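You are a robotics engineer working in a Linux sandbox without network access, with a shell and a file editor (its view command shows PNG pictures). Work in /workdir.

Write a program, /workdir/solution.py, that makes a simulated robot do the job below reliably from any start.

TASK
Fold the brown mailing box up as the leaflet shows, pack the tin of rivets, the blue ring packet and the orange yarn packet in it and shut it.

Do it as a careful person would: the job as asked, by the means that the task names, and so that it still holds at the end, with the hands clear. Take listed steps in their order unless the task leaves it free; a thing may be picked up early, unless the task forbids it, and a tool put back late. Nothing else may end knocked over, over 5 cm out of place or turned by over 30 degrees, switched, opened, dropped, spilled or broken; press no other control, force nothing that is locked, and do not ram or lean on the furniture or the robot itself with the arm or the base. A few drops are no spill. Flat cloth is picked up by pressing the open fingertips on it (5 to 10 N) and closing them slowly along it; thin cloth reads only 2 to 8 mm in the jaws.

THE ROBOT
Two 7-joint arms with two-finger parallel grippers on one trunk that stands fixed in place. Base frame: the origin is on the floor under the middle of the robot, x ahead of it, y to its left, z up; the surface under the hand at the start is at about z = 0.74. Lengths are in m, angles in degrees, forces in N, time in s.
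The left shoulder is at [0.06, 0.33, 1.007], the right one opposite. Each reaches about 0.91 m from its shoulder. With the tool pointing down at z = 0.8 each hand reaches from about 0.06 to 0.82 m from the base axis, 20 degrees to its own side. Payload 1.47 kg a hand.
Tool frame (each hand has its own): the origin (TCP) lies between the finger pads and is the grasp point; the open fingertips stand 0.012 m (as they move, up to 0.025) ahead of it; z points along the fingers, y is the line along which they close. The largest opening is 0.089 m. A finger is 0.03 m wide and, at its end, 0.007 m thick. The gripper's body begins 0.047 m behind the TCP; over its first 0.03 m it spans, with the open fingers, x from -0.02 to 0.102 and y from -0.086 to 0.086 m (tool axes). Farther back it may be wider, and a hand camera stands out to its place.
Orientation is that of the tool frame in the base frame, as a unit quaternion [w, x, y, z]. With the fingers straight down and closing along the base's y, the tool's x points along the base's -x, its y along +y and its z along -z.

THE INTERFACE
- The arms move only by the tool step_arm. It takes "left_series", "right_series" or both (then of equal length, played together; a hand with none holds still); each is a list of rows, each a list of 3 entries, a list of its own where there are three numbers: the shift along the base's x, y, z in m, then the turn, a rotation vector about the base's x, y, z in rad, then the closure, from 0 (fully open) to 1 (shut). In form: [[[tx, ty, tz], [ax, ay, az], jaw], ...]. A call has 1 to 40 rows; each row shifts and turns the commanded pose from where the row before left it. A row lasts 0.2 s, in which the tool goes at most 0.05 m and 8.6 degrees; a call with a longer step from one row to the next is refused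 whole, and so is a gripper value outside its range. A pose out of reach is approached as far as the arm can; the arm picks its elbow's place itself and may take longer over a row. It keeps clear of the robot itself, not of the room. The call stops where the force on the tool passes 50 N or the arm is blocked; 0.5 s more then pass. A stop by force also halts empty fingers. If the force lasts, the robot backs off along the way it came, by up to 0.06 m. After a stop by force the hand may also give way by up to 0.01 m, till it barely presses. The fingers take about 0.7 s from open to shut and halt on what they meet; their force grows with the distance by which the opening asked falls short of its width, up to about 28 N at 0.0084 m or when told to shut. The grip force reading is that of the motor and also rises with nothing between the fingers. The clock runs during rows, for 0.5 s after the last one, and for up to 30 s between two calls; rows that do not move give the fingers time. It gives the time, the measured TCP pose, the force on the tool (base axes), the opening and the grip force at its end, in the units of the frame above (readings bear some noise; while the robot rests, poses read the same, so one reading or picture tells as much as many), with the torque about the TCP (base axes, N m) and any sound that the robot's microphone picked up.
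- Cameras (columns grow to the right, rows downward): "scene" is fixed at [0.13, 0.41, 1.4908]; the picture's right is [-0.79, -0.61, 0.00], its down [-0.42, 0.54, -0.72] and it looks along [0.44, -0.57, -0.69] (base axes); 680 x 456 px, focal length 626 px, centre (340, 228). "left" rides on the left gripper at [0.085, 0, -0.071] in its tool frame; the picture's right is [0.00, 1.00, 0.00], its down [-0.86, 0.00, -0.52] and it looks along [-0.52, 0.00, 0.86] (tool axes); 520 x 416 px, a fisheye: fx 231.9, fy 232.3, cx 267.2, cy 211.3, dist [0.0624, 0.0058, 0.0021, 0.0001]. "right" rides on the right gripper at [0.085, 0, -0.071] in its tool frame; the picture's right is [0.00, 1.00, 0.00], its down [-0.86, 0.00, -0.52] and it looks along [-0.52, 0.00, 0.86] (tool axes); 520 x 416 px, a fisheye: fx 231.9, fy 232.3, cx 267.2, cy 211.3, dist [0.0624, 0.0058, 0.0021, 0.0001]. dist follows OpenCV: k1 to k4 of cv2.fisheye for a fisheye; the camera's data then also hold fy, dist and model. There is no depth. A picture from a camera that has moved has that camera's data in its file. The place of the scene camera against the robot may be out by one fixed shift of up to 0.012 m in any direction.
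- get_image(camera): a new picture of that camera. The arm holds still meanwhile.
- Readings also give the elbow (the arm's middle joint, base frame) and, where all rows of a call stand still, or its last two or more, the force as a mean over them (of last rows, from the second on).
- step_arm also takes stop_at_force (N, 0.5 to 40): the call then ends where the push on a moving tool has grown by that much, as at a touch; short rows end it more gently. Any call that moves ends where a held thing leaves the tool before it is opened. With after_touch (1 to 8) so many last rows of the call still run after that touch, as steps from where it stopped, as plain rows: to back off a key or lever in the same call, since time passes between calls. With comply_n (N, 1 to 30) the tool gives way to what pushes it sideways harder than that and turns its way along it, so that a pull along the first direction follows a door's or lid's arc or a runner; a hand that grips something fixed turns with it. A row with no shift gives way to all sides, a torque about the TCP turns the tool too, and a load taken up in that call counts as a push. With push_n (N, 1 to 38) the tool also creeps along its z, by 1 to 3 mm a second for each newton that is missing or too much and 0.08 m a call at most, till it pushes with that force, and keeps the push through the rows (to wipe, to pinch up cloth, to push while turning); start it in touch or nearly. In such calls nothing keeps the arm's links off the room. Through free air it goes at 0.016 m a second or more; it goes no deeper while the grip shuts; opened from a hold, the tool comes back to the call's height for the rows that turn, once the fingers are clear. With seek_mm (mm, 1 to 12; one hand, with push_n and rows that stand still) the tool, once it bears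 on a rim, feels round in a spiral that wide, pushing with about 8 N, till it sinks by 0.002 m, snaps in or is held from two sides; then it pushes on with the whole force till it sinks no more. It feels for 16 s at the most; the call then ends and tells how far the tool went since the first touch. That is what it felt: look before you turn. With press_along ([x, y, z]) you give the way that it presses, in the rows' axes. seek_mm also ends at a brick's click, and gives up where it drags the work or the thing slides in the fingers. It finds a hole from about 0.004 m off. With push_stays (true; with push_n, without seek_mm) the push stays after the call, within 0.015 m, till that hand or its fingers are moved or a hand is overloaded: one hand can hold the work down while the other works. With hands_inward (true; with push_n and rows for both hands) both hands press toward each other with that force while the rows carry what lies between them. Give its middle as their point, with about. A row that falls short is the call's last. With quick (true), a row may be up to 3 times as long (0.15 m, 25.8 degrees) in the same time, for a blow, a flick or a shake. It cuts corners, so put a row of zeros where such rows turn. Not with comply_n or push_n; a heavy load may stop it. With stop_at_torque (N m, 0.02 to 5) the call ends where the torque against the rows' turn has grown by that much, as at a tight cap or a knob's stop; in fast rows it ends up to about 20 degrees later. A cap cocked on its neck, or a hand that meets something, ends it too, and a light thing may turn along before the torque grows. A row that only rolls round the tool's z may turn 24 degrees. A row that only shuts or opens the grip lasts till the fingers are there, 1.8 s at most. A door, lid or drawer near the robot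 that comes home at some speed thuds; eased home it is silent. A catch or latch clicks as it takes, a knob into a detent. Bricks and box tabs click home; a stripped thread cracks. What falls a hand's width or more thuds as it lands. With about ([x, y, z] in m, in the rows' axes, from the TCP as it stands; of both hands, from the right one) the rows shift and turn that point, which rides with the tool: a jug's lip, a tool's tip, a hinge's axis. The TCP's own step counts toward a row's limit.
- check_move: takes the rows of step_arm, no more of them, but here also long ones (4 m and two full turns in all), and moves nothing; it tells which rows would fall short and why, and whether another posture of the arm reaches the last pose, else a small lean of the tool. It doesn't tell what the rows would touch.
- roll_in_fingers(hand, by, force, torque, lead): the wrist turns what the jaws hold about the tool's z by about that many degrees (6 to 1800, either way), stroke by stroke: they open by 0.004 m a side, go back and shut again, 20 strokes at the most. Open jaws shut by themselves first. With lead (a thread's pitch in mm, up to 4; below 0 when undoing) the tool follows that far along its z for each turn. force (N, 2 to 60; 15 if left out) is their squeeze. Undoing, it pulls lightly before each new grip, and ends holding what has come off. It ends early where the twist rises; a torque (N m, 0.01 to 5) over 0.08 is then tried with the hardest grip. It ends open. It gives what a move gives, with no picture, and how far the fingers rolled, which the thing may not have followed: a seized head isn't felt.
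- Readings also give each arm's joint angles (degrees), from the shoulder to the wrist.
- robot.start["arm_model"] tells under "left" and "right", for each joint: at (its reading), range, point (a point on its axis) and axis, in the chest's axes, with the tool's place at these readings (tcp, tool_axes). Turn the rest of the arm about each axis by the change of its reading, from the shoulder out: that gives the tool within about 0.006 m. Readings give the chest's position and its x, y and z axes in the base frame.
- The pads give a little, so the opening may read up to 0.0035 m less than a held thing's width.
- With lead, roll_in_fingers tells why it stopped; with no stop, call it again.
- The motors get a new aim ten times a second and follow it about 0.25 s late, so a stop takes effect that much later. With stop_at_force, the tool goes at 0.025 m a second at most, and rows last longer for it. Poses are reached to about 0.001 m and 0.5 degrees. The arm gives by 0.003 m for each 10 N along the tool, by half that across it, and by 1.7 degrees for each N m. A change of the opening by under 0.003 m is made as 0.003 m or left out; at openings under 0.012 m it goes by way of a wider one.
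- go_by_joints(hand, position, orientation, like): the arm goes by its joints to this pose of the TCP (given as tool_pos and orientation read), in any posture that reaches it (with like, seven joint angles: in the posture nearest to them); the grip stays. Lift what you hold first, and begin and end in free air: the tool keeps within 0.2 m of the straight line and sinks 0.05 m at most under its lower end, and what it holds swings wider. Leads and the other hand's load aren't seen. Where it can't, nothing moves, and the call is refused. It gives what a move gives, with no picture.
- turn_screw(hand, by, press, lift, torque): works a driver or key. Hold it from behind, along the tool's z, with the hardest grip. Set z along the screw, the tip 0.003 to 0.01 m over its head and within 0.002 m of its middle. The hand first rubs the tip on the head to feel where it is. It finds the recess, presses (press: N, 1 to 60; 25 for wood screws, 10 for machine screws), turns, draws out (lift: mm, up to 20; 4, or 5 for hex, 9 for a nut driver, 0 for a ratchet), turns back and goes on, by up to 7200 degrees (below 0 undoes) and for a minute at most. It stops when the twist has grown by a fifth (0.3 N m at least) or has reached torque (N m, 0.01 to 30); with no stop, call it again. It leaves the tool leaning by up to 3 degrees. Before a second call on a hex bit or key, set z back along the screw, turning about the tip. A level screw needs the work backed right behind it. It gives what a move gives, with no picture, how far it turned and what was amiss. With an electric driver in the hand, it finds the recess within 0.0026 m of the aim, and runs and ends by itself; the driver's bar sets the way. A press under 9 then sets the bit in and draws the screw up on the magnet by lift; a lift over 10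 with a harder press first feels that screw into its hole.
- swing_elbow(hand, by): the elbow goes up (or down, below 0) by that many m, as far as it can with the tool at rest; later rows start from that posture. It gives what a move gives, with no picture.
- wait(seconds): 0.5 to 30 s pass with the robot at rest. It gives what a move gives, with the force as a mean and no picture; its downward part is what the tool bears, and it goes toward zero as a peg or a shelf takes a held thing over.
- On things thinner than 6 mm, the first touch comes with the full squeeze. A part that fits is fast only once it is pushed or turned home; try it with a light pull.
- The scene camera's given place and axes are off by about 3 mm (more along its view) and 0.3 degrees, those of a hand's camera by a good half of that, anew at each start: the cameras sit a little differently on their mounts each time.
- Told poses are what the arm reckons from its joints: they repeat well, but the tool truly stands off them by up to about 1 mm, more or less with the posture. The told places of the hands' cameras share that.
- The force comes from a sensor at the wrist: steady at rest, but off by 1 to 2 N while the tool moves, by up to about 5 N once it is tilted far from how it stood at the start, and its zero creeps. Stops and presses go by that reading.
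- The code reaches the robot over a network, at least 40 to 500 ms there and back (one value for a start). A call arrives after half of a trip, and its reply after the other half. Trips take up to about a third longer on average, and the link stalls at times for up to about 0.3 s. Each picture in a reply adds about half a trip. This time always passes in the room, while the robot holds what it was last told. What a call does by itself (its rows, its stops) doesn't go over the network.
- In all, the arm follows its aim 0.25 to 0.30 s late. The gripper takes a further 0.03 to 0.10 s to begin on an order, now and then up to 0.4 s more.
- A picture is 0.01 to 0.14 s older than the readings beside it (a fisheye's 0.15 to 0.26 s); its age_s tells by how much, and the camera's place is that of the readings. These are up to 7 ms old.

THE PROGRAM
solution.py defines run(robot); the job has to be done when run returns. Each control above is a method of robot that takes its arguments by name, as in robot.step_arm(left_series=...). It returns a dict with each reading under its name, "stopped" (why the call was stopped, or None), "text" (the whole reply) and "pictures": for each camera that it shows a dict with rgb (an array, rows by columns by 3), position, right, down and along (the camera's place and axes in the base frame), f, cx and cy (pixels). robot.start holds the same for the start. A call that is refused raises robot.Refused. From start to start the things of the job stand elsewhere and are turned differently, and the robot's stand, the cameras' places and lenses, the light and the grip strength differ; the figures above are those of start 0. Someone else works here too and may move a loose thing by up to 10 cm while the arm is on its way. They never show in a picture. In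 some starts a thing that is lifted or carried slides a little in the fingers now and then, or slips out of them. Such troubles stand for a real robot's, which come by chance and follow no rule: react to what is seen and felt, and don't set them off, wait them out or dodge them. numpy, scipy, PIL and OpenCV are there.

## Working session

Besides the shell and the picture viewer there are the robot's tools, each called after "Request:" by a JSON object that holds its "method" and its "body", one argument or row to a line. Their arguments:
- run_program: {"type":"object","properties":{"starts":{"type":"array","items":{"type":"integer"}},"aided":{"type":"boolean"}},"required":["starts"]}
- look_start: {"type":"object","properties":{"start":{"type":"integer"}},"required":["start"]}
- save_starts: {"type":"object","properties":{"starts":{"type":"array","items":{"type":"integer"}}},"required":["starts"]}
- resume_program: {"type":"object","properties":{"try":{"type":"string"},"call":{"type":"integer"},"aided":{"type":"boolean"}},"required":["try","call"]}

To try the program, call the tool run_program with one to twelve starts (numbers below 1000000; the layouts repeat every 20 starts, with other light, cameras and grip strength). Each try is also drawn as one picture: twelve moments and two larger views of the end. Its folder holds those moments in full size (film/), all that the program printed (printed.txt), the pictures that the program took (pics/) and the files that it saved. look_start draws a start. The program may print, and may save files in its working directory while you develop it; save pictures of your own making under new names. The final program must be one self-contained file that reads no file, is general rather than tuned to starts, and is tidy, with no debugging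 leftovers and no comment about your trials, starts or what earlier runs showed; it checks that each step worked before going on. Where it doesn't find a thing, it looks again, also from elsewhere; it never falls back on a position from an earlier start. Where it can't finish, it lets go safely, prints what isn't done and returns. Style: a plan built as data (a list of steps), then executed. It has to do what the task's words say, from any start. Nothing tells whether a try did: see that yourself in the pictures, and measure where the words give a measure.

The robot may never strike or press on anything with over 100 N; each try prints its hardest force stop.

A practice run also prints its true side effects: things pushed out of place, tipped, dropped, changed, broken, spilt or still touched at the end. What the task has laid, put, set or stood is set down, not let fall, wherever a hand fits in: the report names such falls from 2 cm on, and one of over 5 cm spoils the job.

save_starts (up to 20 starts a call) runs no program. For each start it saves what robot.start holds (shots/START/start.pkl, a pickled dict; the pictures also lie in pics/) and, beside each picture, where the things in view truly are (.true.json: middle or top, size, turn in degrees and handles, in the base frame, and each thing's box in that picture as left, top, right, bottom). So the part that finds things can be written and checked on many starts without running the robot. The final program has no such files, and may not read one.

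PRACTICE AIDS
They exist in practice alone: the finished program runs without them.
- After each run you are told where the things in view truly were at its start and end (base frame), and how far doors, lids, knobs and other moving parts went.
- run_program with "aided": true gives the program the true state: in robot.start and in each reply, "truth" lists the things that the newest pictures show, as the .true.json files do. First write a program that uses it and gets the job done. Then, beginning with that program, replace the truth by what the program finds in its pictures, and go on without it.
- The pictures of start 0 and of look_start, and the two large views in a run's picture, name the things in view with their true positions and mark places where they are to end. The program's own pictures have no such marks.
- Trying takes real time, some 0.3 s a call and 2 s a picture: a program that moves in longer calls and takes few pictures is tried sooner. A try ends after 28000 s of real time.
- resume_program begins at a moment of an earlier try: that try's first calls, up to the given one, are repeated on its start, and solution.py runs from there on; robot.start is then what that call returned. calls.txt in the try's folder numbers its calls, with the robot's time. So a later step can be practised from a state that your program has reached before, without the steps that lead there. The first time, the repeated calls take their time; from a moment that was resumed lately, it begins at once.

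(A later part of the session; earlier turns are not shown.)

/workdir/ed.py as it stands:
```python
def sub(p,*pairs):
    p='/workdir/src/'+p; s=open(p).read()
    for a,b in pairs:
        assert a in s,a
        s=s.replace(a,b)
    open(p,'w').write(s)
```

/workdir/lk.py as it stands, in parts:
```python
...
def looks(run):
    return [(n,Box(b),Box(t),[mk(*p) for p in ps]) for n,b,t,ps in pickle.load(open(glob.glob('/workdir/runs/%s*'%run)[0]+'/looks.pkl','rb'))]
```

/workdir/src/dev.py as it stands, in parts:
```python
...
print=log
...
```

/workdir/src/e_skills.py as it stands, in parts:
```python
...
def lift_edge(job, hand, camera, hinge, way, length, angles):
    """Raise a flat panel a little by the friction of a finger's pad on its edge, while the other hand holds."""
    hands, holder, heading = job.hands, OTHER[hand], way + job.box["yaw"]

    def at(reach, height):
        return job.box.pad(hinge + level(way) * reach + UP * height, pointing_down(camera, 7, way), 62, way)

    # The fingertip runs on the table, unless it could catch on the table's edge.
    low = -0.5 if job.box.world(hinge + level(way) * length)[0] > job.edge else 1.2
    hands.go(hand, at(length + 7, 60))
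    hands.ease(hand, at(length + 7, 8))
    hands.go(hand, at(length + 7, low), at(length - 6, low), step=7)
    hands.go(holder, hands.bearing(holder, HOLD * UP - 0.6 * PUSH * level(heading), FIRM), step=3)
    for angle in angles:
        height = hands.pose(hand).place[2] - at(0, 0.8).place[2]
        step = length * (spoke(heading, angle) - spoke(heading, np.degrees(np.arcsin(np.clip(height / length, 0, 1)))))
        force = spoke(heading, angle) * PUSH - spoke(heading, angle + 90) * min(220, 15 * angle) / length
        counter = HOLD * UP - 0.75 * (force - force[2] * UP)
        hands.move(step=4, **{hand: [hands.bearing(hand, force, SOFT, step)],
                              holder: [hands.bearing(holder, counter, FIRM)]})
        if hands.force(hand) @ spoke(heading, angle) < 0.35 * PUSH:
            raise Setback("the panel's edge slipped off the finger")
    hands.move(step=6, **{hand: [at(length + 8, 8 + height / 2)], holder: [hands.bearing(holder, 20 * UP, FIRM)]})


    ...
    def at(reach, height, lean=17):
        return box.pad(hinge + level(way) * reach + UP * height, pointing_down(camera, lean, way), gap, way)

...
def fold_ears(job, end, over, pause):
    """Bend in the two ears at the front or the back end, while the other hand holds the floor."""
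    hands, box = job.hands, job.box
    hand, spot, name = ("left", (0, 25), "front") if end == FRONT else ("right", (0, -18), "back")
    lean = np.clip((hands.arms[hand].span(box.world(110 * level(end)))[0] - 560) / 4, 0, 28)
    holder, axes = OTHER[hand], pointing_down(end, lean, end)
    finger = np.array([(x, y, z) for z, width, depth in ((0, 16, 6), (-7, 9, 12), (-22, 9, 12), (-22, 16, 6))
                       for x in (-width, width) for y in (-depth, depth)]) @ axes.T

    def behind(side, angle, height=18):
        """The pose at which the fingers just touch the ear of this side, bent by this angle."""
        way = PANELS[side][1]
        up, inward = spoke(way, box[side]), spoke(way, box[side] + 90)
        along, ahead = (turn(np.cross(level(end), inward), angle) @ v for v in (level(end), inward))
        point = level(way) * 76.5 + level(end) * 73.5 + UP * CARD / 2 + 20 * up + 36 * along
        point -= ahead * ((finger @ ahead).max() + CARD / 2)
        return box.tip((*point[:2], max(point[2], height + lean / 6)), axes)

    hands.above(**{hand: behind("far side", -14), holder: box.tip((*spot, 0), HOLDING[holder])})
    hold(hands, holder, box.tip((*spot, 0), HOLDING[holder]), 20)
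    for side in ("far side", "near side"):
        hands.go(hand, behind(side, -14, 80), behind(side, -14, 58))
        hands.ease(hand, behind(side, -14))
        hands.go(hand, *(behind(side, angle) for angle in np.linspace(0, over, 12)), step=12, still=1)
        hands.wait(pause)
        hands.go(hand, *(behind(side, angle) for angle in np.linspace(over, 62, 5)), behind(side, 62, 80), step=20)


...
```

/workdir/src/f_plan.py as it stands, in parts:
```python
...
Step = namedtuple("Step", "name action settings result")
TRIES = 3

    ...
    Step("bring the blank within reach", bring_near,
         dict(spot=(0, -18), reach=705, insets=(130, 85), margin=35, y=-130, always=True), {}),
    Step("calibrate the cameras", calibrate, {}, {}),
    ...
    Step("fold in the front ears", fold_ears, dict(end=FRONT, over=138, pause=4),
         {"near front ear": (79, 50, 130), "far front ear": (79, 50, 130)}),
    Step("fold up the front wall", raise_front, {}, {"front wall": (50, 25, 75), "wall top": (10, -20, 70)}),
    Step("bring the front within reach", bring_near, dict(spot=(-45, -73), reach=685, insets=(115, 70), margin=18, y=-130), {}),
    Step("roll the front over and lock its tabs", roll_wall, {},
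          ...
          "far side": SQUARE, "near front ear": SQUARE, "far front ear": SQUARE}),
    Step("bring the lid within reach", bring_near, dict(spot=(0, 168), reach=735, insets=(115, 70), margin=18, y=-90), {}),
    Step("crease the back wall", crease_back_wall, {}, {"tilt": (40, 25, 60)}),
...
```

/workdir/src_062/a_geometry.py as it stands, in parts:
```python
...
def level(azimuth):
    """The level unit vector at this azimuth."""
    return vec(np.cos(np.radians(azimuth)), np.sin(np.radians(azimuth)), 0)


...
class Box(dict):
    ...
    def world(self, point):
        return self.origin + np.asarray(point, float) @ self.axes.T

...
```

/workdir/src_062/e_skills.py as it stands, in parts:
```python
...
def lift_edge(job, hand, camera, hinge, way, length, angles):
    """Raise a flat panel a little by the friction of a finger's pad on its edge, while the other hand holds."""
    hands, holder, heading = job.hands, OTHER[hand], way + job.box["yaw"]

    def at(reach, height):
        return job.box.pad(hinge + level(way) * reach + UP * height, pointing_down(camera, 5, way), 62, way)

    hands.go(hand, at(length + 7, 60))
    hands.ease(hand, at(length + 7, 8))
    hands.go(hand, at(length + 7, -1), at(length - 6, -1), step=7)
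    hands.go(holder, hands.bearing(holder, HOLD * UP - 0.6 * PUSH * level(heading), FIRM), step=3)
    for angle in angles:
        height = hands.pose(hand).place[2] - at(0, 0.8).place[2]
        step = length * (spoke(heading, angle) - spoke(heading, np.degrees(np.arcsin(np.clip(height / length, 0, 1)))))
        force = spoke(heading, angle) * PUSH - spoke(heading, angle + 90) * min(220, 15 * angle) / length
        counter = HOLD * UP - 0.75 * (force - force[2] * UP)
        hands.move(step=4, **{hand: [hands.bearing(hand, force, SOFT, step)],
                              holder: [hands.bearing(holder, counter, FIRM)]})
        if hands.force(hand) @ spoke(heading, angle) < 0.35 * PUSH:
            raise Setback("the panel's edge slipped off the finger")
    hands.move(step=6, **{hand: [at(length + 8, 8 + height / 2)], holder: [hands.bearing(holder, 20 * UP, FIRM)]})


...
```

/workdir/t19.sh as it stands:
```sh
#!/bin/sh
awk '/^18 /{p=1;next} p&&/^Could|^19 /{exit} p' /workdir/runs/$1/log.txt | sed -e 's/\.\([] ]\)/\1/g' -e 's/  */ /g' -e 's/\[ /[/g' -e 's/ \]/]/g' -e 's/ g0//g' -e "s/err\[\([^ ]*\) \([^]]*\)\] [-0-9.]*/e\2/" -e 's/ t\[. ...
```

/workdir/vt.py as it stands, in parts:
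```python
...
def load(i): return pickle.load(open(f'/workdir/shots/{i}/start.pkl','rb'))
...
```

Request:
{"method": "run_program", "body": {
  "starts": [337,333,336,339,357,353,356,359],
  "aided": true
}}

```text
start 337: the program ran to its end; ended at 199 s after 104 calls; force stops 1, the hardest at 50 N; side effects: spares box is still touched; picture: runs/067_start337/film.png
truly, at the start (base frame, m): brown mailing box middle [0.561, -0.275, 0.741], turned -159.0 degrees; tin of rivets middle [0.52, 0.025, 0.754], turned -8.0 degrees; brown mailing box inside top [0.561, -0.277, 0.743], turned -159.0 degrees; blue ring packet middle [0.531, 0.104, 0.754], turned -8.0 degrees; orange yarn packet middle [0.541, 0.182, 0.754], turned -8.0 degrees; small picking board middle [0.531, 0.104, 0.743], turned -8.0 degrees; brown mailing box right front ear middle [0.431, -0.216, 0.741], turned to -0.0 degrees (shut 90.0, open 0.0); brown mailing box right side middle [0.468, -0.311, 0.741], turned to -0.0 degrees (shut 90.0, open 0.0); brown mailing box front wall middle [0.525, -0.183, 0.741], turned to -0.0 degrees (shut 90.0, open 0.0); brown mailing box wall top middle [0.515, -0.159, 0.741], turned to -0.0 degrees (shut 90.0, open 0.0); brown mailing box inner wall middle [0.506, -0.135, 0.741], turned to 0.0 degrees (shut 90.0, open 0.0); brown mailing box right back ear middle [0.504, -0.403, 0.741], turned to 0.0 degrees (shut 90.0, open 0.0); brown mailing box back wall middle [0.597, -0.368, 0.741], turned to -0.0 degrees (shut 90.0, open 0.0); brown mailing box left front ear middle [0.616, -0.144, 0.741], turned to -0.0 degrees (shut 90.0, open 0.0); brown mailing box left side middle [0.653, -0.239, 0.741], turned to -0.0 degrees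 (shut 90.0, open 0.0); red club t-shirt middle [0.611, 0.428, 0.77], its own corners (two of the hem, then the upper outer ends) [[0.577, 0.412, 0.747], [0.604, 0.41, 0.741], [0.669, 0.342, 0.741], [0.583, 0.528, 0.741]], the middle of its top edge [0.653, 0.454, 0.741], 21% lying open
truly, at the end (base frame, m): brown mailing box middle [0.47, -0.227, 0.741], turned -176.0 degrees; tin of rivets middle [0.52, 0.025, 0.754], turned -8.0 degrees; brown mailing box inside top [0.47, -0.229, 0.743], turned -176.0 degrees; blue ring packet middle [0.531, 0.104, 0.754], turned -8.0 degrees; orange yarn packet middle [0.541, 0.182, 0.754], turned -8.0 degrees; brown mailing box right side middle [0.371, -0.234, 0.742], turned to 0.8 degrees (shut 90.0, open 0.0); brown mailing box front wall middle [0.463, -0.128, 0.742], turned to 0.3 degrees (shut 90.0, open 0.0); brown mailing box right back ear middle [0.378, -0.332, 0.742], turned to 0.6 degrees (shut 90.0, open 0.0); brown mailing box wall top middle [0.461, -0.102, 0.742], turned to -0.0 degrees (shut 90.0, open 0.0); brown mailing box left side middle [0.569, -0.22, 0.742], turned to 0.3 degrees (shut 90.0, open 0.0); brown mailing box right front ear middle [0.364, -0.133, 0.742], turned to 0.1 degrees (shut 90.0, open 0.0); brown mailing box inner wall middle [0.459, -0.077, 0.742], turned to -0.0 degrees (shut 90.0, open 0.0); brown mailing box left front ear middle [0.561, -0.119, 0.742], turned to 0.0 degrees (shut 90.0, open 0.0); brown mailing box back wall middle [0.477, -0.326, 0.741], turned to -0.0 degrees (shut 90.0, open 0.0); brown mailing box left back ear middle [0.575, -0.318, 0.742], turned to 0.2 degrees (shut 90.0, open 0.0); brown mailing box right lid wing middle [0.395, -0.429, 0.742], turned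 to 0.2 degrees (shut 90.0, open 0.0)
truly, parts that move: brown mailing box right front ear turns from 90 (shut) to 0 (open) degrees: -0 at the start, -0 to 0.1 on the way, 0.1 at the end; brown mailing box right side turns from 90 (shut) to 0 (open) degrees: -0 at the start, -0.1 to 0.8 on the way, 0.8 at the end; brown mailing box front wall turns from 90 (shut) to 0 (open) degrees: -0 at the start, -0 to 0.3 on the way, 0.3 at the end; brown mailing box wall top turns from 90 (shut) to 0 (open) degrees: -0 at the start, -0 to -0 on the way, -0 at the end; brown mailing box inner wall turns from 90 (shut) to 0 (open) degrees: 0 at the start, 0 to 0 on the way, -0 at the end; brown mailing box right back ear turns from 90 (shut) to 0 (open) degrees: 0 at the start, 0 to 0.6 on the way, 0.6 at the end; brown mailing box back wall turns from 90 (shut) to 0 (open) degrees: -0 at the start, -0 to 0.1 on the way, -0 at the end; brown mailing box left front ear turns from 90 (shut) to 0 (open) degrees: -0 at the start, -0 to -0 on the way, 0 at the end

start 333: the program ran to its end; ended at 238 s after 113 calls; force stops 0; side effects: none; picture: runs/067_start333/film.png
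truly, at the start (base frame, m): brown mailing box middle [0.576, -0.316, 0.741], turned 175.0 degrees; tin of rivets middle [0.632, 0.195, 0.754], turned 145.0 degrees; brown mailing box inside top [0.576, -0.318, 0.743], turned 175.0 degrees; blue ring packet middle [0.586, 0.129, 0.754], turned 145.0 degrees; orange yarn packet middle [0.542, 0.065, 0.754], turned 145.0 degrees; small picking board middle [0.586, 0.129, 0.743], turned 145.0 degrees; brown mailing box right front ear middle [0.486, -0.206, 0.741], turned to -0.0 degrees (shut 90.0, open 0.0); brown mailing box right side middle [0.477, -0.308, 0.741], turned to -0.0 degrees (shut 90.0, open 0.0); brown mailing box wall top middle [0.587, -0.192, 0.741], turned to -0.0 degrees (shut 90.0, open 0.0); brown mailing box front wall middle [0.585, -0.217, 0.741], turned to -0.0 degrees (shut 90.0, open 0.0); brown mailing box inner wall middle [0.589, -0.166, 0.741], turned to 0.0 degrees (shut 90.0, open 0.0); red club t-shirt middle [0.611, 0.378, 0.77], its own corners (two of the hem, then the upper outer ends) [[0.577, 0.362, 0.747], [0.604, 0.36, 0.741], [0.669, 0.292, 0.741], [0.583, 0.478, 0.741]], the middle of its top edge [0.654, 0.404, 0.741], 21% lying open; brown mailing box right back ear middle [0.469, -0.406, 0.741], turned to 0.0 degrees (shut 90.0, open 0.0); brown mailing box left front ear middle [0.684, -0.224, 0.741], turned to -0.0 degrees (shut 90.0, open 0.0); brown mailing box back wall middle [0.567, -0.415, 0.741], turned to -0.0 degrees (shut 90.0, open 0.0); brown mailing box left side middle [0.675, -0.325, 0.741], turned to -0.0 degrees (shut 90.0, open 0.0)
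truly, at the end (base frame, m): brown mailing box middle [0.469, -0.198, 0.742], turned -178.0 degrees; tin of rivets middle [0.632, 0.195, 0.754], turned 145.0 degrees; brown mailing box inside top [0.469, -0.2, 0.743], turned -178.0 degrees; blue ring packet middle [0.586, 0.129, 0.754], turned 145.0 degrees; orange yarn packet middle [0.542, 0.065, 0.754], turned 145.0 degrees; brown mailing box right back ear middle [0.389, -0.299, 0.763], turned to 0.2 degrees (shut 90.0, open 0.0); brown mailing box right front ear middle [0.383, -0.099, 0.763], turned to 0.2 degrees (shut 90.0, open 0.0); brown mailing box inner wall middle [0.464, -0.047, 0.742], turned to -0.0 degrees (shut 90.0, open 0.0); brown mailing box wall top middle [0.465, -0.073, 0.742], turned to -0.0 degrees (shut 90.0, open 0.0); brown mailing box back wall middle [0.472, -0.297, 0.742], turned to 0.0 degrees (shut 90.0, open 0.0); brown mailing box front wall middle [0.466, -0.099, 0.742], turned to 0.2 degrees (shut 90.0, open 0.0); brown mailing box lid middle [0.474, -0.391, 0.742], turned to -0.0 degrees (shut 90.0, open 0.0); brown mailing box right side middle [0.386, -0.2, 0.763], turned to 74.4 degrees (shut 90.0, open 0.0); brown mailing box left front ear middle [0.565, -0.094, 0.742], turned to 0.2 degrees (shut 90.0, open 0.0); brown mailing box right lid wing middle [0.385, -0.397, 0.742], turned to 0.2 degrees (shut 90.0, open 0.0); brown mailing box left back ear middle [0.571, -0.294, 0.742], turned to 0.3 degrees (shut 90.0, open 0.0)
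truly, parts that move: brown mailing box right front ear turns from 90 (shut) to 0 (open) degrees: -0 at the start, -0 to 0.2 on the way, 0.2 at the end; brown mailing box right side turns from 90 (shut) to 0 (open) degrees: -0 at the start, -0 to 126.6 on the way, 74.4 at the end; brown mailing box wall top turns from 90 (shut) to 0 (open) degrees: -0 at the start, -0 to -0 on the way, -0 at the end; brown mailing box front wall turns from 90 (shut) to 0 (open) degrees: -0 at the start, -0 to 0.3 on the way, 0.2 at the end; brown mailing box inner wall turns from 90 (shut) to 0 (open) degrees: 0 at the start, 0 to 0 on the way, -0 at the end; brown mailing box right back ear turns from 90 (shut) to 0 (open) degrees: 0 at the start, 0 to 0.2 on the way, 0.2 at the end; brown mailing box left front ear turns from 90 (shut) to 0 (open) degrees: -0 at the start, -0 to 0.2 on the way, 0.2 at the end; brown mailing box back wall turns from 90 (shut) to 0 (open) degrees: -0 at the start, -0 to 0.1 on the way, 0 at the end

start 336: the program ran to its end; ended at 149 s after 75 calls; force stops 0; side effects: none; picture: runs/067_start336/film.png
truly, at the start (base frame, m): brown mailing box middle [0.503, -0.243, 0.741], turned -169.0 degrees; tin of rivets middle [0.588, 0.115, 0.754], turned 99.0 degrees; brown mailing box inside top [0.503, -0.245, 0.743], turned -169.0 degrees; blue ring packet middle [0.509, 0.102, 0.754], turned 99.0 degrees; orange yarn packet middle [0.432, 0.09, 0.754], turned 99.0 degrees; brown mailing box front wall middle [0.484, -0.146, 0.741], turned to -0.0 degrees (shut 90.0, open 0.0); brown mailing box wall top middle [0.479, -0.12, 0.741], turned to -0.0 degrees (shut 90.0, open 0.0); brown mailing box left side middle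 [0.6, -0.225, 0.741], turned to -0.0 degrees (shut 90.0, open 0.0); brown mailing box right side middle [0.405, -0.262, 0.741], turned to -0.0 degrees (shut 90.0, open 0.0); brown mailing box left front ear middle [0.581, -0.125, 0.741], turned to -0.0 degrees (shut 90.0, open 0.0); brown mailing box inner wall middle [0.474, -0.095, 0.741], turned to 0.0 degrees (shut 90.0, open 0.0); brown mailing box right front ear middle [0.386, -0.162, 0.741], turned to -0.0 degrees (shut 90.0, open 0.0); brown mailing box back wall middle [0.521, -0.341, 0.741], turned to -0.0 degrees (shut 90.0, open 0.0); brown mailing box left back ear middle [0.618, -0.322, 0.741], turned to 0.0 degrees (shut 90.0, open 0.0); brown mailing box right back ear middle [0.424, -0.359, 0.741], turned to 0.0 degrees (shut 90.0, open 0.0); brown mailing box lid middle [0.539, -0.433, 0.741], turned to 0.0 degrees (shut 90.0, open 0.0)
truly, at the end (base frame, m): brown mailing box middle [0.453, -0.171, 0.741], turned -178.0 degrees; tin of rivets middle [0.588, 0.115, 0.754], turned 99.0 degrees; brown mailing box inside top [0.453, -0.173, 0.743], turned -178.0 degrees; blue ring packet middle [0.509, 0.102, 0.754], turned 99.0 degrees; orange yarn packet middle [0.432, 0.09, 0.754], turned 99.0 degrees; brown mailing box right back ear middle [0.374, -0.273, 0.763], turned to 0.1 degrees (shut 90.0, open 0.0); brown mailing box right front ear middle [0.366, -0.073, 0.763], turned to 0.0 degrees (shut 90.0, open 0.0); brown mailing box inner wall middle [0.447, -0.02, 0.742], turned to -0.0 degrees (shut 90.0, open 0.0); brown mailing box wall top middle [0.448, -0.046, 0.742], turned to -0.0 degrees (shut 90.0, open 0.0); brown mailing box back wall middle [0.457, -0.27, 0.742], turned to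 0.0 degrees (shut 90.0, open 0.0); brown mailing box front wall middle [0.449, -0.072, 0.742], turned to 0.0 degrees (shut 90.0, open 0.0); brown mailing box lid middle [0.461, -0.364, 0.742], turned to -0.0 degrees (shut 90.0, open 0.0); brown mailing box right side middle [0.37, -0.174, 0.763], turned to 72.9 degrees (shut 90.0, open 0.0); brown mailing box right lid wing middle [0.373, -0.371, 0.742], turned to 0.2 degrees (shut 90.0, open 0.0); brown mailing box left front ear middle [0.548, -0.065, 0.742], turned to 0.0 degrees (shut 90.0, open 0.0); brown mailing box left back ear middle [0.556, -0.265, 0.742], turned to 0.1 degrees (shut 90.0, open 0.0)
truly, parts that move: brown mailing box front wall turns from 90 (shut) to 0 (open) degrees: -0 at the start, -0 to -0 on the way, 0 at the end; brown mailing box wall top turns from 90 (shut) to 0 (open) degrees: -0 at the start, -0 to -0 on the way, -0 at the end; brown mailing box left side turns from 90 (shut) to 0 (open) degrees: -0 at the start, -0 to 0.1 on the way, 0.1 at the end; brown mailing box right side turns from 90 (shut) to 0 (open) degrees: -0 at the start, -0 to 124.4 on the way, 72.9 at the end; brown mailing box left front ear turns from 90 (shut) to 0 (open) degrees: -0 at the start, -0 to -0 on the way, 0 at the end; brown mailing box inner wall turns from 90 (shut) to 0 (open) degrees: 0 at the start, 0 to 0 on the way, -0 at the end; brown mailing box right front ear turns from 90 (shut) to 0 (open) degrees: -0 at the start, -0 to -0 on the way, 0 at the end; brown mailing box back wall turns from 90 (shut) to 0 (open) degrees: -0 at the start, -0 to 0.1 on the way, 0 at the end

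start 339: the program ran to its end; ended at 188 s after 96 calls; force stops 0; side effects: none; picture: runs/067_start339/film.png
truly, at the start (base frame, m): brown mailing box middle [0.511, -0.177, 0.741], turned -179.0 degrees; tin of rivets middle [0.555, 0.134, 0.754], turned -97.0 degrees; brown mailing box inside top [0.511, -0.179, 0.743], turned -179.0 degrees; blue ring packet middle [0.634, 0.124, 0.754], turned -97.0 degrees; orange yarn packet middle [0.712, 0.114, 0.754], turned -97.0 degrees; brown mailing box right side middle [0.412, -0.178, 0.741], turned to -0.0 degrees (shut 90.0, open 0.0); brown mailing box right front ear middle [0.411, -0.077, 0.741], turned to -0.0 degrees (shut 90.0, open 0.0); brown mailing box right back ear middle [0.413, -0.277, 0.741], turned to 0.0 degrees (shut 90.0, open 0.0); brown mailing box front wall middle [0.51, -0.078, 0.741], turned to -0.0 degrees (shut 90.0, open 0.0); brown mailing box wall top middle [0.51, -0.052, 0.741], turned to -0.0 degrees (shut 90.0, open 0.0); brown mailing box back wall middle [0.512, -0.277, 0.741], turned to -0.0 degrees (shut 90.0, open 0.0); brown mailing box inner wall middle [0.51, -0.027, 0.741], turned to 0.0 degrees (shut 90.0, open 0.0); brown mailing box left side middle [0.61, -0.177, 0.741], turned to -0.0 degrees (shut 90.0, open 0.0); brown mailing box left front ear middle [0.609, -0.075, 0.741], turned to -0.0 degrees (shut 90.0, open 0.0); brown mailing box left back ear middle [0.611, -0.275, 0.741], turned to 0.0 degrees (shut 90.0, open 0.0); brown mailing box right lid wing middle [0.424, -0.374, 0.741], turned to 0.0 degrees (shut 90.0, open 0.0)
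truly, at the end (base frame, m): brown mailing box middle [0.469, -0.131, 0.742], turned -178.0 degrees; tin of rivets middle [0.555, 0.134, 0.754], turned -97.0 degrees; brown mailing box inside top [0.469, -0.132, 0.743], turned -178.0 degrees; blue ring packet middle [0.634, 0.124, 0.754], turned -97.0 degrees; orange yarn packet middle [0.712, 0.114, 0.754], turned -97.0 degrees; brown mailing box right back ear middle [0.389, -0.231, 0.763], turned to 0.1 degrees (shut 90.0, open 0.0); brown mailing box right front ear middle [0.384, -0.031, 0.763], turned to 0.0 degrees (shut 90.0, open 0.0); brown mailing box back wall middle [0.472, -0.23, 0.742], turned to 0.0 degrees (shut 90.0, open 0.0); brown mailing box inner wall middle [0.465, 0.02, 0.742], turned to -0.0 degrees (shut 90.0, open 0.0); brown mailing box wall top middle [0.466, -0.005, 0.742], turned to -0.0 degrees (shut 90.0, open 0.0); brown mailing box front wall middle [0.466, -0.031, 0.742], turned to 0.1 degrees (shut 90.0, open 0.0); brown mailing box lid middle [0.474, -0.324, 0.742], turned to -0.1 degrees (shut 90.0, open 0.0); brown mailing box right side middle [0.386, -0.133, 0.763], turned to 74.1 degrees (shut 90.0, open 0.0); brown mailing box right lid wing middle [0.385, -0.329, 0.742], turned to 0.1 degrees (shut 90.0, open 0.0); brown mailing box left back ear middle [0.57, -0.227, 0.742], turned to 0.2 degrees (shut 90.0, open 0.0); brown mailing box left front ear middle [0.565, -0.026, 0.742], turned to 0.0 degrees (shut 90.0, open 0.0)
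truly, parts that move: brown mailing box right side turns from 90 (shut) to 0 (open) degrees: -0 at the start, -0 to 126.3 on the way, 74.1 at the end; brown mailing box right front ear turns from 90 (shut) to 0 (open) degrees: -0 at the start, -0 to -0 on the way, 0 at the end; brown mailing box right back ear turns from 90 (shut) to 0 (open) degrees: 0 at the start, 0 to 0.1 on the way, 0.1 at the end; brown mailing box front wall turns from 90 (shut) to 0 (open) degrees: -0 at the start, -0 to 0.1 on the way, 0.1 at the end; brown mailing box wall top turns from 90 (shut) to 0 (open) degrees: -0 at the start, -0 to -0 on the way, -0 at the end; brown mailing box back wall turns from 90 (shut) to 0 (open) degrees: -0 at the start, -0 to 0.1 on the way, 0 at the end; brown mailing box inner wall turns from 90 (shut) to 0 (open) degrees: 0 at the start, 0 to 0 on the way, -0 at the end; brown mailing box left side turns from 90 (shut) to 0 (open) degrees: -0 at the start, -0 to 0.2 on the way, 0.2 at the end

start 357: the program ran to its end; ended at 165 s after 76 calls; force stops 0; side effects: none; picture: runs/067_start357/film.png
truly, at the start (base frame, m): brown mailing box middle [0.561, -0.275, 0.741], turned -159.0 degrees; tin of rivets middle [0.52, 0.025, 0.754], turned -8.0 degrees; brown mailing box inside top [0.561, -0.277, 0.743], turned -159.0 degrees; blue ring packet middle [0.531, 0.104, 0.754], turned -8.0 degrees; orange yarn packet middle [0.541, 0.182, 0.754], turned -8.0 degrees; brown mailing box right side middle [0.468, -0.311, 0.741], turned to -0.0 degrees (shut 90.0, open 0.0); brown mailing box right front ear middle [0.431, -0.216, 0.741], turned to -0.0 degrees (shut 90.0, open 0.0); brown mailing box front wall middle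 [0.525, -0.183, 0.741], turned to -0.0 degrees (shut 90.0, open 0.0); brown mailing box right back ear middle [0.504, -0.403, 0.741], turned to 0.0 degrees (shut 90.0, open 0.0); brown mailing box wall top middle [0.515, -0.159, 0.741], turned to -0.0 degrees (shut 90.0, open 0.0); brown mailing box inner wall middle [0.506, -0.135, 0.741], turned to 0.0 degrees (shut 90.0, open 0.0); small picking board middle [0.531, 0.104, 0.743], turned -8.0 degrees; brown mailing box back wall middle [0.597, -0.368, 0.741], turned to -0.0 degrees (shut 90.0, open 0.0); brown mailing box left side middle [0.653, -0.239, 0.741], turned to -0.0 degrees (shut 90.0, open 0.0); brown mailing box left front ear middle [0.616, -0.144, 0.741], turned to -0.0 degrees (shut 90.0, open 0.0); brown mailing box right lid wing middle [0.549, -0.49, 0.741], turned to 0.0 degrees (shut 90.0, open 0.0)
truly, at the end (base frame, m): brown mailing box middle [0.465, -0.229, 0.742], turned -177.0 degrees; tin of rivets middle [0.52, 0.025, 0.754], turned -8.0 degrees; brown mailing box inside top [0.465, -0.231, 0.743], turned -177.0 degrees; blue ring packet middle [0.531, 0.104, 0.754], turned -8.0 degrees; orange yarn packet middle [0.541, 0.182, 0.754], turned -8.0 degrees; brown mailing box right back ear middle [0.388, -0.333, 0.763], turned to 0.1 degrees (shut 90.0, open 0.0); brown mailing box right front ear middle [0.376, -0.133, 0.763], turned to 0.0 degrees (shut 90.0, open 0.0); brown mailing box back wall middle [0.471, -0.328, 0.742], turned to 0.0 degrees (shut 90.0, open 0.0); brown mailing box inner wall middle [0.456, -0.079, 0.742], turned to -0.0 degrees (shut 90.0, open 0.0); brown mailing box wall top middle [0.458, -0.104, 0.742], turned to -0.0 degrees (shut 90.0, open 0.0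); brown mailing box front wall middle [0.459, -0.13, 0.742], turned to 0.1 degrees (shut 90.0, open 0.0); brown mailing box lid middle [0.477, -0.422, 0.742], turned to -0.1 degrees (shut 90.0, open 0.0); brown mailing box right side middle [0.382, -0.234, 0.763], turned to 72.8 degrees (shut 90.0, open 0.0); brown mailing box right lid wing middle [0.388, -0.43, 0.742], turned to 0.2 degrees (shut 90.0, open 0.0); brown mailing box left back ear middle [0.57, -0.322, 0.742], turned to 0.1 degrees (shut 90.0, open 0.0); brown mailing box left front ear middle [0.558, -0.122, 0.742], turned to 0.1 degrees (shut 90.0, open 0.0)
truly, parts that move: brown mailing box right side turns from 90 (shut) to 0 (open) degrees: -0 at the start, -0 to 124.1 on the way, 72.8 at the end; brown mailing box right front ear turns from 90 (shut) to 0 (open) degrees: -0 at the start, -0 to -0 on the way, 0 at the end; brown mailing box front wall turns from 90 (shut) to 0 (open) degrees: -0 at the start, -0 to 0.1 on the way, 0.1 at the end; brown mailing box right back ear turns from 90 (shut) to 0 (open) degrees: 0 at the start, 0 to 0.1 on the way, 0.1 at the end; brown mailing box wall top turns from 90 (shut) to 0 (open) degrees: -0 at the start, -0 to -0 on the way, -0 at the end; brown mailing box inner wall turns from 90 (shut) to 0 (open) degrees: 0 at the start, 0 to 0 on the way, -0 at the end; brown mailing box back wall turns from 90 (shut) to 0 (open) degrees: -0 at the start, -0 to 0.1 on the way, 0 at the end; brown mailing box left side turns from 90 (shut) to 0 (open) degrees: -0 at the start, -0 to 0.1 on the way, 0.1 at the end

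start 353: the program ran to its end; ended at 154 s after 73 calls; force stops 0; side effects: none; picture: runs/067_start353/film.png
truly, at the start (base frame, m): brown mailing box middle [0.576, -0.316, 0.741], turned 175.0 degrees; tin of rivets middle [0.632, 0.195, 0.754], turned 145.0 degrees; brown mailing box inside top [0.576, -0.318, 0.743], turned 175.0 degrees; blue ring packet middle [0.586, 0.129, 0.754], turned 145.0 degrees; orange yarn packet middle [0.542, 0.065, 0.754], turned 145.0 degrees; small picking board middle [0.586, 0.129, 0.743], turned 145.0 degrees; red club t-shirt middle [0.611, 0.378, 0.77], its own corners (two of the hem, then the upper outer ends) [[0.577, 0.362, 0.747], [0.604, 0.36, 0.741], [0.669, 0.292, 0.741], [0.583, 0.478, 0.741]], the middle of its top edge [0.654, 0.404, 0.741], 21% lying open; brown mailing box right front ear middle [0.486, -0.206, 0.741], turned to -0.0 degrees (shut 90.0, open 0.0); brown mailing box right side middle [0.477, -0.308, 0.741], turned to -0.0 degrees (shut 90.0, open 0.0); brown mailing box wall top middle [0.587, -0.192, 0.741], turned to -0.0 degrees (shut 90.0, open 0.0); brown mailing box front wall middle [0.585, -0.217, 0.741], turned to -0.0 degrees (shut 90.0, open 0.0); brown mailing box inner wall middle [0.589, -0.166, 0.741], turned to 0.0 degrees (shut 90.0, open 0.0); brown mailing box right back ear middle [0.469, -0.406, 0.741], turned to 0.0 degrees (shut 90.0, open 0.0); brown mailing box left front ear middle [0.684, -0.224, 0.741], turned to -0.0 degrees (shut 90.0, open 0.0); brown mailing box back wall middle [0.567, -0.415, 0.741], turned to -0.0 degrees (shut 90.0, open 0.0); brown mailing box left side middle [0.675, -0.325, 0.741], turned to -0.0 degrees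 (shut 90.0, open 0.0)
truly, at the end (base frame, m): brown mailing box middle [0.476, -0.195, 0.742], turned -179.0 degrees; tin of rivets middle [0.632, 0.195, 0.754], turned 145.0 degrees; brown mailing box inside top [0.476, -0.197, 0.743], turned -179.0 degrees; blue ring packet middle [0.586, 0.129, 0.754], turned 145.0 degrees; orange yarn packet middle [0.542, 0.065, 0.754], turned 145.0 degrees; brown mailing box right back ear middle [0.395, -0.295, 0.763], turned to 0.2 degrees (shut 90.0, open 0.0); brown mailing box right front ear middle [0.392, -0.095, 0.763], turned to 0.0 degrees (shut 90.0, open 0.0); brown mailing box inner wall middle [0.473, -0.044, 0.742], turned to -0.0 degrees (shut 90.0, open 0.0); brown mailing box back wall middle [0.477, -0.294, 0.742], turned to 0.1 degrees (shut 90.0, open 0.0); brown mailing box wall top middle [0.474, -0.07, 0.742], turned to -0.0 degrees (shut 90.0, open 0.0); brown mailing box front wall middle [0.474, -0.096, 0.742], turned to 0.1 degrees (shut 90.0, open 0.0); brown mailing box lid middle [0.479, -0.388, 0.742], turned to -0.1 degrees (shut 90.0, open 0.0); brown mailing box right side middle [0.393, -0.196, 0.763], turned to 74.5 degrees (shut 90.0, open 0.0); brown mailing box left front ear middle [0.573, -0.092, 0.742], turned to 0.0 degrees (shut 90.0, open 0.0); brown mailing box right lid wing middle [0.39, -0.393, 0.742], turned to 0.2 degrees (shut 90.0, open 0.0); brown mailing box left back ear middle [0.576, -0.292, 0.742], turned to 0.3 degrees (shut 90.0, open 0.0)
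truly, parts that move: brown mailing box right front ear turns from 90 (shut) to 0 (open) degrees: -0 at the start, -0 to -0 on the way, 0 at the end; brown mailing box right side turns from 90 (shut) to 0 (open) degrees: -0 at the start, -0 to 126.9 on the way, 74.5 at the end; brown mailing box wall top turns from 90 (shut) to 0 (open) degrees: -0 at the start, -0 to -0 on the way, -0 at the end; brown mailing box front wall turns from 90 (shut) to 0 (open) degrees: -0 at the start, -0 to 0.1 on the way, 0.1 at the end; brown mailing box inner wall turns from 90 (shut) to 0 (open) degrees: 0 at the start, 0 to 0 on the way, -0 at the end; brown mailing box right back ear turns from 90 (shut) to 0 (open) degrees: 0 at the start, 0 to 0.2 on the way, 0.2 at the end; brown mailing box left front ear turns from 90 (shut) to 0 (open) degrees: -0 at the start, -0 to -0 on the way, 0 at the end; brown mailing box back wall turns from 90 (shut) to 0 (open) degrees: -0 at the start, -0 to 0.1 on the way, 0.1 at the end

start 356: the program ran to its end; ended at 174 s after 75 calls; force stops 0; side effects: none; picture: runs/067_start356/film.png
truly, at the start (base frame, m): brown mailing box middle [0.503, -0.243, 0.741], turned -169.0 degrees; tin of rivets middle [0.588, 0.115, 0.754], turned 99.0 degrees; brown mailing box inside top [0.503, -0.245, 0.743], turned -169.0 degrees; blue ring packet middle [0.509, 0.102, 0.754], turned 99.0 degrees; orange yarn packet middle [0.432, 0.09, 0.754], turned 99.0 degrees; brown mailing box right side middle [0.405, -0.262, 0.741], turned to -0.0 degrees (shut 90.0, open 0.0); brown mailing box right front ear middle [0.386, -0.162, 0.741], turned to -0.0 degrees (shut 90.0, open 0.0); small picking board middle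 [0.509, 0.102, 0.743], turned 99.0 degrees; brown mailing box front wall middle [0.484, -0.146, 0.741], turned to -0.0 degrees (shut 90.0, open 0.0); brown mailing box wall top middle [0.479, -0.12, 0.741], turned to -0.0 degrees (shut 90.0, open 0.0); brown mailing box right back ear middle [0.424, -0.359, 0.741], turned to 0.0 degrees (shut 90.0, open 0.0); brown mailing box inner wall middle [0.474, -0.095, 0.741], turned to 0.0 degrees (shut 90.0, open 0.0); brown mailing box back wall middle [0.521, -0.341, 0.741], turned to -0.0 degrees (shut 90.0, open 0.0); brown mailing box left side middle [0.6, -0.225, 0.741], turned to -0.0 degrees (shut 90.0, open 0.0); brown mailing box left front ear middle [0.581, -0.125, 0.741], turned to -0.0 degrees (shut 90.0, open 0.0); brown mailing box left back ear middle [0.618, -0.322, 0.741], turned to 0.0 degrees (shut 90.0, open 0.0)
truly, at the end (base frame, m): brown mailing box middle [0.469, -0.168, 0.741], turned -177.0 degrees; tin of rivets middle [0.588, 0.115, 0.754], turned 99.0 degrees; brown mailing box inside top [0.469, -0.17, 0.743], turned -177.0 degrees; blue ring packet middle [0.509, 0.102, 0.754], turned 99.0 degrees; orange yarn packet middle [0.432, 0.09, 0.754], turned 99.0 degrees; brown mailing box right back ear middle [0.391, -0.271, 0.763], turned to 0.1 degrees (shut 90.0, open 0.0); brown mailing box right front ear middle [0.38, -0.071, 0.763], turned to 0.1 degrees (shut 90.0, open 0.0); brown mailing box inner wall middle [0.461, -0.017, 0.742], turned to -0.0 degrees (shut 90.0, open 0.0); brown mailing box wall top middle [0.462, -0.043, 0.742], turned to -0.0 degrees (shut 90.0, open 0.0); brown mailing box back wall middle [0.474, -0.267, 0.742], turned to 0.1 degrees (shut 90.0, open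 0.0); brown mailing box front wall middle [0.464, -0.069, 0.742], turned to 0.1 degrees (shut 90.0, open 0.0); brown mailing box lid middle [0.479, -0.361, 0.742], turned to -0.2 degrees (shut 90.0, open 0.0); brown mailing box right side middle [0.385, -0.172, 0.763], turned to 71.1 degrees (shut 90.0, open 0.0); brown mailing box right lid wing middle [0.39, -0.368, 0.742], turned to 0.2 degrees (shut 90.0, open 0.0); brown mailing box left front ear middle [0.562, -0.061, 0.742], turned to 0.0 degrees (shut 90.0, open 0.0); brown mailing box left back ear middle [0.573, -0.261, 0.742], turned to 0.4 degrees (shut 90.0, open 0.0)
truly, parts that move: brown mailing box right side turns from 90 (shut) to 0 (open) degrees: -0 at the start, -0 to 121.4 on the way, 71.1 at the end; brown mailing box right front ear turns from 90 (shut) to 0 (open) degrees: -0 at the start, -0 to 0.1 on the way, 0.1 at the end; brown mailing box front wall turns from 90 (shut) to 0 (open) degrees: -0 at the start, -0 to 0.1 on the way, 0.1 at the end; brown mailing box wall top turns from 90 (shut) to 0 (open) degrees: -0 at the start, -0 to -0 on the way, -0 at the end; brown mailing box right back ear turns from 90 (shut) to 0 (open) degrees: 0 at the start, 0 to 0.2 on the way, 0.1 at the end; brown mailing box inner wall turns from 90 (shut) to 0 (open) degrees: 0 at the start, 0 to 0 on the way, -0 at the end; brown mailing box back wall turns from 90 (shut) to 0 (open) degrees: -0 at the start, -0 to 0.1 on the way, 0.1 at the end; brown mailing box left side turns from 90 (shut) to 0 (open) degrees: -0 at the start, -0 to 0.2 on the way, 0.2 at the end

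start 359: the program ran to its end; ended at 190 s after 95 calls; force stops 0; side effects: none; picture: runs/067_start359/film.png
truly, at the start (base frame, m): brown mailing box middle [0.511, -0.177, 0.741], turned -179.0 degrees; tin of rivets middle [0.555, 0.134, 0.754], turned -97.0 degrees; brown mailing box inside top [0.511, -0.179, 0.743], turned -179.0 degrees; blue ring packet middle [0.634, 0.124, 0.754], turned -97.0 degrees; orange yarn packet middle [0.712, 0.114, 0.754], turned -97.0 degrees; brown mailing box right side middle [0.412, -0.178, 0.741], turned to -0.0 degrees (shut 90.0, open 0.0); brown mailing box right back ear middle [0.413, -0.277, 0.741], turned to 0.0 degrees (shut 90.0, open 0.0); brown mailing box right front ear middle [0.411, -0.077, 0.741], turned to -0.0 degrees (shut 90.0, open 0.0); small picking board middle [0.634, 0.124, 0.743], turned -97.0 degrees; brown mailing box back wall middle [0.512, -0.277, 0.741], turned to -0.0 degrees (shut 90.0, open 0.0); brown mailing box front wall middle [0.51, -0.078, 0.741], turned to -0.0 degrees (shut 90.0, open 0.0); brown mailing box wall top middle [0.51, -0.052, 0.741], turned to -0.0 degrees (shut 90.0, open 0.0); brown mailing box inner wall middle [0.51, -0.027, 0.741], turned to 0.0 degrees (shut 90.0, open 0.0); brown mailing box right lid wing middle [0.424, -0.374, 0.741], turned to 0.0 degrees (shut 90.0, open 0.0); brown mailing box left side middle [0.61, -0.177, 0.741], turned to -0.0 degrees (shut 90.0, open 0.0); red club t-shirt middle [0.611, 0.478, 0.77], its own corners (two of the hem, then the upper outer ends) [[0.577, 0.462, 0.747], [0.604, 0.46, 0.741], [0.669, 0.392, 0.741], [0.583, 0.578, 0.741]], the middle of its top edge [0.653, 0.504,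 0.741], 21% lying open
truly, at the end (base frame, m): brown mailing box middle [0.467, -0.125, 0.742], turned -178.0 degrees; tin of rivets middle [0.555, 0.134, 0.754], turned -97.0 degrees; brown mailing box inside top [0.467, -0.127, 0.743], turned -178.0 degrees; blue ring packet middle [0.634, 0.124, 0.754], turned -97.0 degrees; orange yarn packet middle [0.712, 0.114, 0.754], turned -97.0 degrees; brown mailing box right back ear middle [0.388, -0.226, 0.763], turned to 0.1 degrees (shut 90.0, open 0.0); brown mailing box right front ear middle [0.382, -0.026, 0.763], turned to 0.1 degrees (shut 90.0, open 0.0); brown mailing box inner wall middle [0.463, 0.026, 0.742], turned to -0.0 degrees (shut 90.0, open 0.0); brown mailing box wall top middle [0.464, 0.0, 0.742], turned to -0.0 degrees (shut 90.0, open 0.0); brown mailing box back wall middle [0.47, -0.224, 0.742], turned to -0.0 degrees (shut 90.0, open 0.0); brown mailing box front wall middle [0.464, -0.026, 0.742], turned to 0.1 degrees (shut 90.0, open 0.0); brown mailing box lid middle [0.473, -0.318, 0.742], turned to -0.0 degrees (shut 90.0, open 0.0); brown mailing box right side middle [0.385, -0.128, 0.763], turned to 74.6 degrees (shut 90.0, open 0.0); brown mailing box right lid wing middle [0.384, -0.324, 0.742], turned to 0.2 degrees (shut 90.0, open 0.0); brown mailing box left front ear middle [0.563, -0.02, 0.742], turned to 0.0 degrees (shut 90.0, open 0.0); brown mailing box left back ear middle [0.569, -0.221, 0.742], turned to 0.3 degrees (shut 90.0, open 0.0)
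truly, parts that move: brown mailing box right side turns from 90 (shut) to 0 (open) degrees: -0 at the start, -0.1 to 127.1 on the way, 74.6 at the end; brown mailing box right back ear turns from 90 (shut) to 0 (open) degrees: 0 at the start, 0 to 0.1 on the way, 0.1 at the end; brown mailing box right front ear turns from 90 (shut) to 0 (open) degrees: -0 at the start, -0 to 0.1 on the way, 0.1 at the end; brown mailing box back wall turns from 90 (shut) to 0 (open) degrees: -0 at the start, -0 to 0.1 on the way, -0 at the end; brown mailing box front wall turns from 90 (shut) to 0 (open) degrees: -0 at the start, -0 to 0.1 on the way, 0.1 at the end; brown mailing box wall top turns from 90 (shut) to 0 (open) degrees: -0 at the start, -0 to -0 on the way, -0 at the end; brown mailing box inner wall turns from 90 (shut) to 0 (open) degrees: 0 at the start, 0 to 0 on the way, -0 at the end; brown mailing box right lid wing turns from 90 (shut) to 0 (open) degrees: 0 at the start, 0 to 0.2 on the way, 0.2 at the end
```

```bash
cd /workdir && for s in 337 333 339 359 353; do echo "== $s $(grep '^2 rate' runs/067_start$s/log.txt | grep -o '\[[^]]*\]' | head -1)"; sed -n '/^2 rate/,/^3 up/p' runs/067_start$s/log.txt | sed -e 's/  */ /g' -e 's/ g0 / /' -e 's/l\[[^]]*\]//' -e 's/err\[\([^]]*\)\] [-0-9.]*/e\1/' | grep -e ' r\[' -e Could -e stopped | grep -v -e ' 6[0-9]\.\] g' -e ' 1[123]\.\] g62' | cut -c1-120 | awk 'NR==1||p>0||/Could/{print} {p--} NR==2{p=3} /Could/{p=4}' | head -17; done
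```

```text
== 337 [473 -229 182]
 @59  F[ 2. -2.7 20.9] r[90. 12. 4.] g66 F[10.8 -1.2 5.3] e-2.8 2.3 
 @61  F[-5.3 0.9 21.7] r[90. 12. 3.] g66 F[13.7 -0.7 0.2] e-2.8 2.3 
 @62  F[-7. 1.4 22. ] r[91. 12. 4.] g64 F[ 12.1 0.4 -11. ] e-2.8 2.3 
 @63  F[-7.9 0.3 23.8] r[76. 10. 18.] g62 F[ 0.1 -0.2 -0.3] e-2.8 2.3 
Could not fold up the near side: the panel's edge slipped off the finger
 @81  F[ 2.5 -3.5 22. ] r[86. 12. 7.] g64 F[5.2 1. 7.2] e-1.4 1.4 ns=-0.1
 @82  F[-2.9 0.2 20.7] r[86. 12. 7.] g64 F[4.9 0.7 6.8] e-1.4 1.4 ns=-0.1
 @83  F[-5.1 0.7 21.9] r[78. 12. 8.] g62 F[ 0.7 -0.9 1.4] e-1.4 1.4 ns=0.0
Could not fold up the near side: the panel's edge slipped off the finger
 @101  F[ 2.1 -1.6 20.5] r[87. 12. 5.] g63 F[ 4.2 -0. 0.9] e-2. 2.4 ns=0.0
 @102  F[-1.7 -0.5 21. ] r[87. 12. 5.] g63 F[ 4. -0. 0.7] e-2. 2.4 ns=0.0
 @103  F[-6.6 2.1 19.9] r[86. 12. 4.] g65 F[12.9 1.1 2.6] e-3. 2.4 ns=-0.0
 @104 ['stopped in row 2 (left hand): the force on the tool passed its limit at 50 N (the readings are from after the st
Could not fold up the near side: stopped in row 2 (left hand): the force on the tool passed its limit at 50 N (the readi
== 333 [480 -203 179]
 @56  F[ 1.4 -1.7 21.3] r[85. 12. 7.] g64 F[3.3 0.6 6.6] e-0.6 0.4 
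 @58  F[-5.7 0.9 21.4] r[77. 12. 8.] g62 F[-0.4 0.1 -0.1] e-0.6 0.4 
Could not fold up the near side: the panel's edge slipped off the finger
 @76  F[ 0.7 -0.5 20.2] r[85. 12. 7.] g64 F[4.6 0.5 7. ] e-0.5 0.5 
 @77  F[-2.8 0.6 21. ] r[84. 12. 7.] g64 F[4.3 0.4 6.5] e-0.5 0.5 
 @78  F[-4.6 0.6 21.9] r[76. 12. 8.] g63 F[ 1.2 -0.3 1.7] e-0.5 0.5 
Could not fold up the near side: the panel's edge slipped off the finger
 @96  F[ 1.8 -1.2 21.3] r[89. 12. 4.] g64 F[ 7.2 -0.9 1.7] e-0.6 0.9 ns=0.0
 @97  F[-2.6 0.7 21.2] r[89. 12. 4.] g64 F[ 7.5 -0.6 2.5] e-0.6 0.9 ns=0.0
 @98  F[-4.9 0.9 21.3] r[88. 13. 4.] g66 F[13.4 -1. 0.6] e-0.6 0.9 ns=0.0
 @99  F[-6.5 -1. 22.8] r[86. 13. 8.] g65 F[12.6 3.4 -0.9] e-1.6 0.9 ns=5.8
== 339 [477 -133 179]
 @58  F[ 2.1 -1.5 21. ] r[93. 12. 4.] g65 F[13.5 -0.5 5.6] e0.2 0.3 
 @60  F[-4.8 0.5 23.3] r[93. 12. 4.] g64 F[12.9 -0.7 -2.9] e0.2 0.3 
Could not fold up the near side: the panel's edge slipped off the finger
 @79  F[ 1.3 -1.2 21.6] r[88. 12. 4.] g63 F[5.8 0.4 0.8] e-0.2 0.9 ns=0.0
 @80  F[-2.4 0.3 21.1] r[88. 12. 4.] g63 F[6. 0.7 1.2] e-0.2 0.9 ns=0.0
 @81  F[-6.7 2.5 20.1] r[87. 12. 4.] g65 F[13.5 -0. 2.8] e-0.2 0.9 ns=0.1
 @82  F[-7.5 -0.5 22.6] r[85. 13. 9.] g64 F[12.1 1.1 -0.9] e-2.2 0.9 ns=6.9
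== 359 [476 -129 180]
 @58  F[ 1.3 -0.7 21.4] r[87. 12. 7.] g64 F[6.3 2. 9.5] e-0.1 0.5 
 @60  F[-5.5 0.8 22.2] r[78. 14. 9.] g62 F[-0. -0.1 0. ] e-0.1 0.5 
Could not fold up the near side: the panel's edge slipped off the finger
 @78  F[ 1.6 -1.5 21.5] r[89. 12. 5.] g64 F[7. 0.6 2.9] e-0.3 0.4 ns=-0.0
 @79  F[-2.9 0.8 21.6] r[88. 12. 5.] g64 F[7.1 0.7 3.2] e-0.3 0.4 ns=-0.0
 @80  F[-5.7 1.3 21.5] r[87. 13. 4.] g65 F[12. -0.3 1.3] e-1.3 0.4 ns=0.0
 @81  F[-8.4 0.5 22.9] r[86. 13. 9.] g65 F[13.6 0.3 -0.6] e-2.3 0.4 ns=6.5
== 353 [479 -195 179]
 @56  F[ 2.1 -1.4 20.5] r[89. 12. 5.] g64 F[6.9 0.6 3.9] e-1. 2.1 
 @58  F[-6.6 1.7 20.4] r[87. 13. 4.] g64 F[11.8 -0.4 0. ] e-2. 2. 
 @59  F[-7.5 0.4 22.7] r[86. 13. 8.] g65 F[14. 1.2 -0.6] e-2. 2. ns=5.3
 @60  F[-8.7 0.5 23.3] r[84. 14. 15.] g65 F[14.2 -0.4 -1.1] e-3. 2. ns=14.4
```

```bash
cd /workdir
python - <<'E'
from ed import sub
sub('e_skills.py',
("""    # The fingertip runs on the table, unless it could catch on the table's edge.
    low = -0.5 if job.box.world(hinge + level(way) * length)[0] > job.edge else 1.2
""",""),
("at(length + 7, low), at(length - 6, low), step=7)","at(length + 7, -1), at(length - 6, -1), step=7)"))
sub('f_plan.py',("reach=705, insets=(130, 85)","reach=755, insets=(135, 85)"),("insets=(115, 70)","insets=(120, 70)"),("reach=735","reach=745"),("TRIES = 3","TRIES = 5"))
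import pickle
for n,b,t,_ in pickle.load(open('runs/064_start204/looks.pkl','rb')):
    if 180<n<330: print(n,{k:round(b.get(k,0),1) for k in('x','y','yaw','front wall','wall top','inner wall')},{k:round(t.get(k,0),1) for k in('x','y','yaw','front wall','wall top','inner wall','near side','far side','near front ear','far front ear')}.values())
E
sed -n '219,240p' runs/064_start204/calls.txt | tr '\n' ';' | sed 's/ s step_arm//g'; echo; sed -n '1,45p' runs/065_start204/calls.txt | tail -26| tr '\n' ';' | sed 's/ s step_arm//g'; tail -3 runs/065_start204/calls.txt
```

```text
189 {'x': np.float64(485.4), 'y': np.float64(-229.4), 'yaw': np.float64(182.6), 'front wall': np.float64(54.0), 'wall top': np.float64(12.1), 'inner wall': 0} dict_values([np.float64(486.0), np.float64(-230.0), np.float64(-177.0), 48.2, 3.0, 22.2, 69.2, 70.4, 79.6, 77.5])
236 {'x': np.float64(485.1), 'y': np.float64(-227.3), 'yaw': np.float64(182.9), 'front wall': np.float64(52.0), 'wall top': 38, 'inner wall': 58} dict_values([np.float64(487.0), np.float64(-228.0), np.float64(-176.8), 51.8, 38.1, 67.0, 75.9, 77.1, 82.3, 80.0])
282 {'x': np.float64(486.0), 'y': np.float64(-226.2), 'yaw': np.float64(182.5), 'front wall': np.float64(52.7), 'wall top': 38, 'inner wall': 58} dict_values([np.float64(488.0), np.float64(-227.0), np.float64(-177.2), 51.8, 38.1, 67.0, 75.9, 77.1, 82.3, 80.0])
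326 {'x': np.float64(488.5), 'y': np.float64(-225.2), 'yaw': np.float64(181.7), 'front wall': np.float64(88.5), 'wall top': 90, 'inner wall': 90} dict_values([np.float64(490.0), np.float64(-226.0), np.float64(-178.1), 89.4, 90.8, 88.3, 89.5, 89.5, 89.6, 89.6])
219 439.6;220 440.8;221 441.6;222 442.4;223 444.2;224 445.8;225 446.8;226 447.6;227 448.4;228 449.2;229 451.4;230 452.8;231 454.6;232 455.7;233 456.8;234 460.0;235 460.1 s get_image;236 460.2 s get_image;237 462.6;238 465.9;239 467.3;240 468.7;
20 44.0;21 45.6;22 48.7;23 50.3;24 53.6;25 59.2;26 61.3;27 63.8;28 63.9 s get_image;29 64.0 s get_image;30 66.0;31 68.2;32 69.9;33 73.0;34 74.6;35 77.9;36 81.1;37 83.1;38 85.5;39 85.6 s get_image;40 85.8 s get_image;41 87.9;42 91.2;43 91.3 s get_image;44 91.5 s get_image;45 93.6;231 455.7 s step_arm
232 455.8 s get_image
233 455.9 s get_image
```

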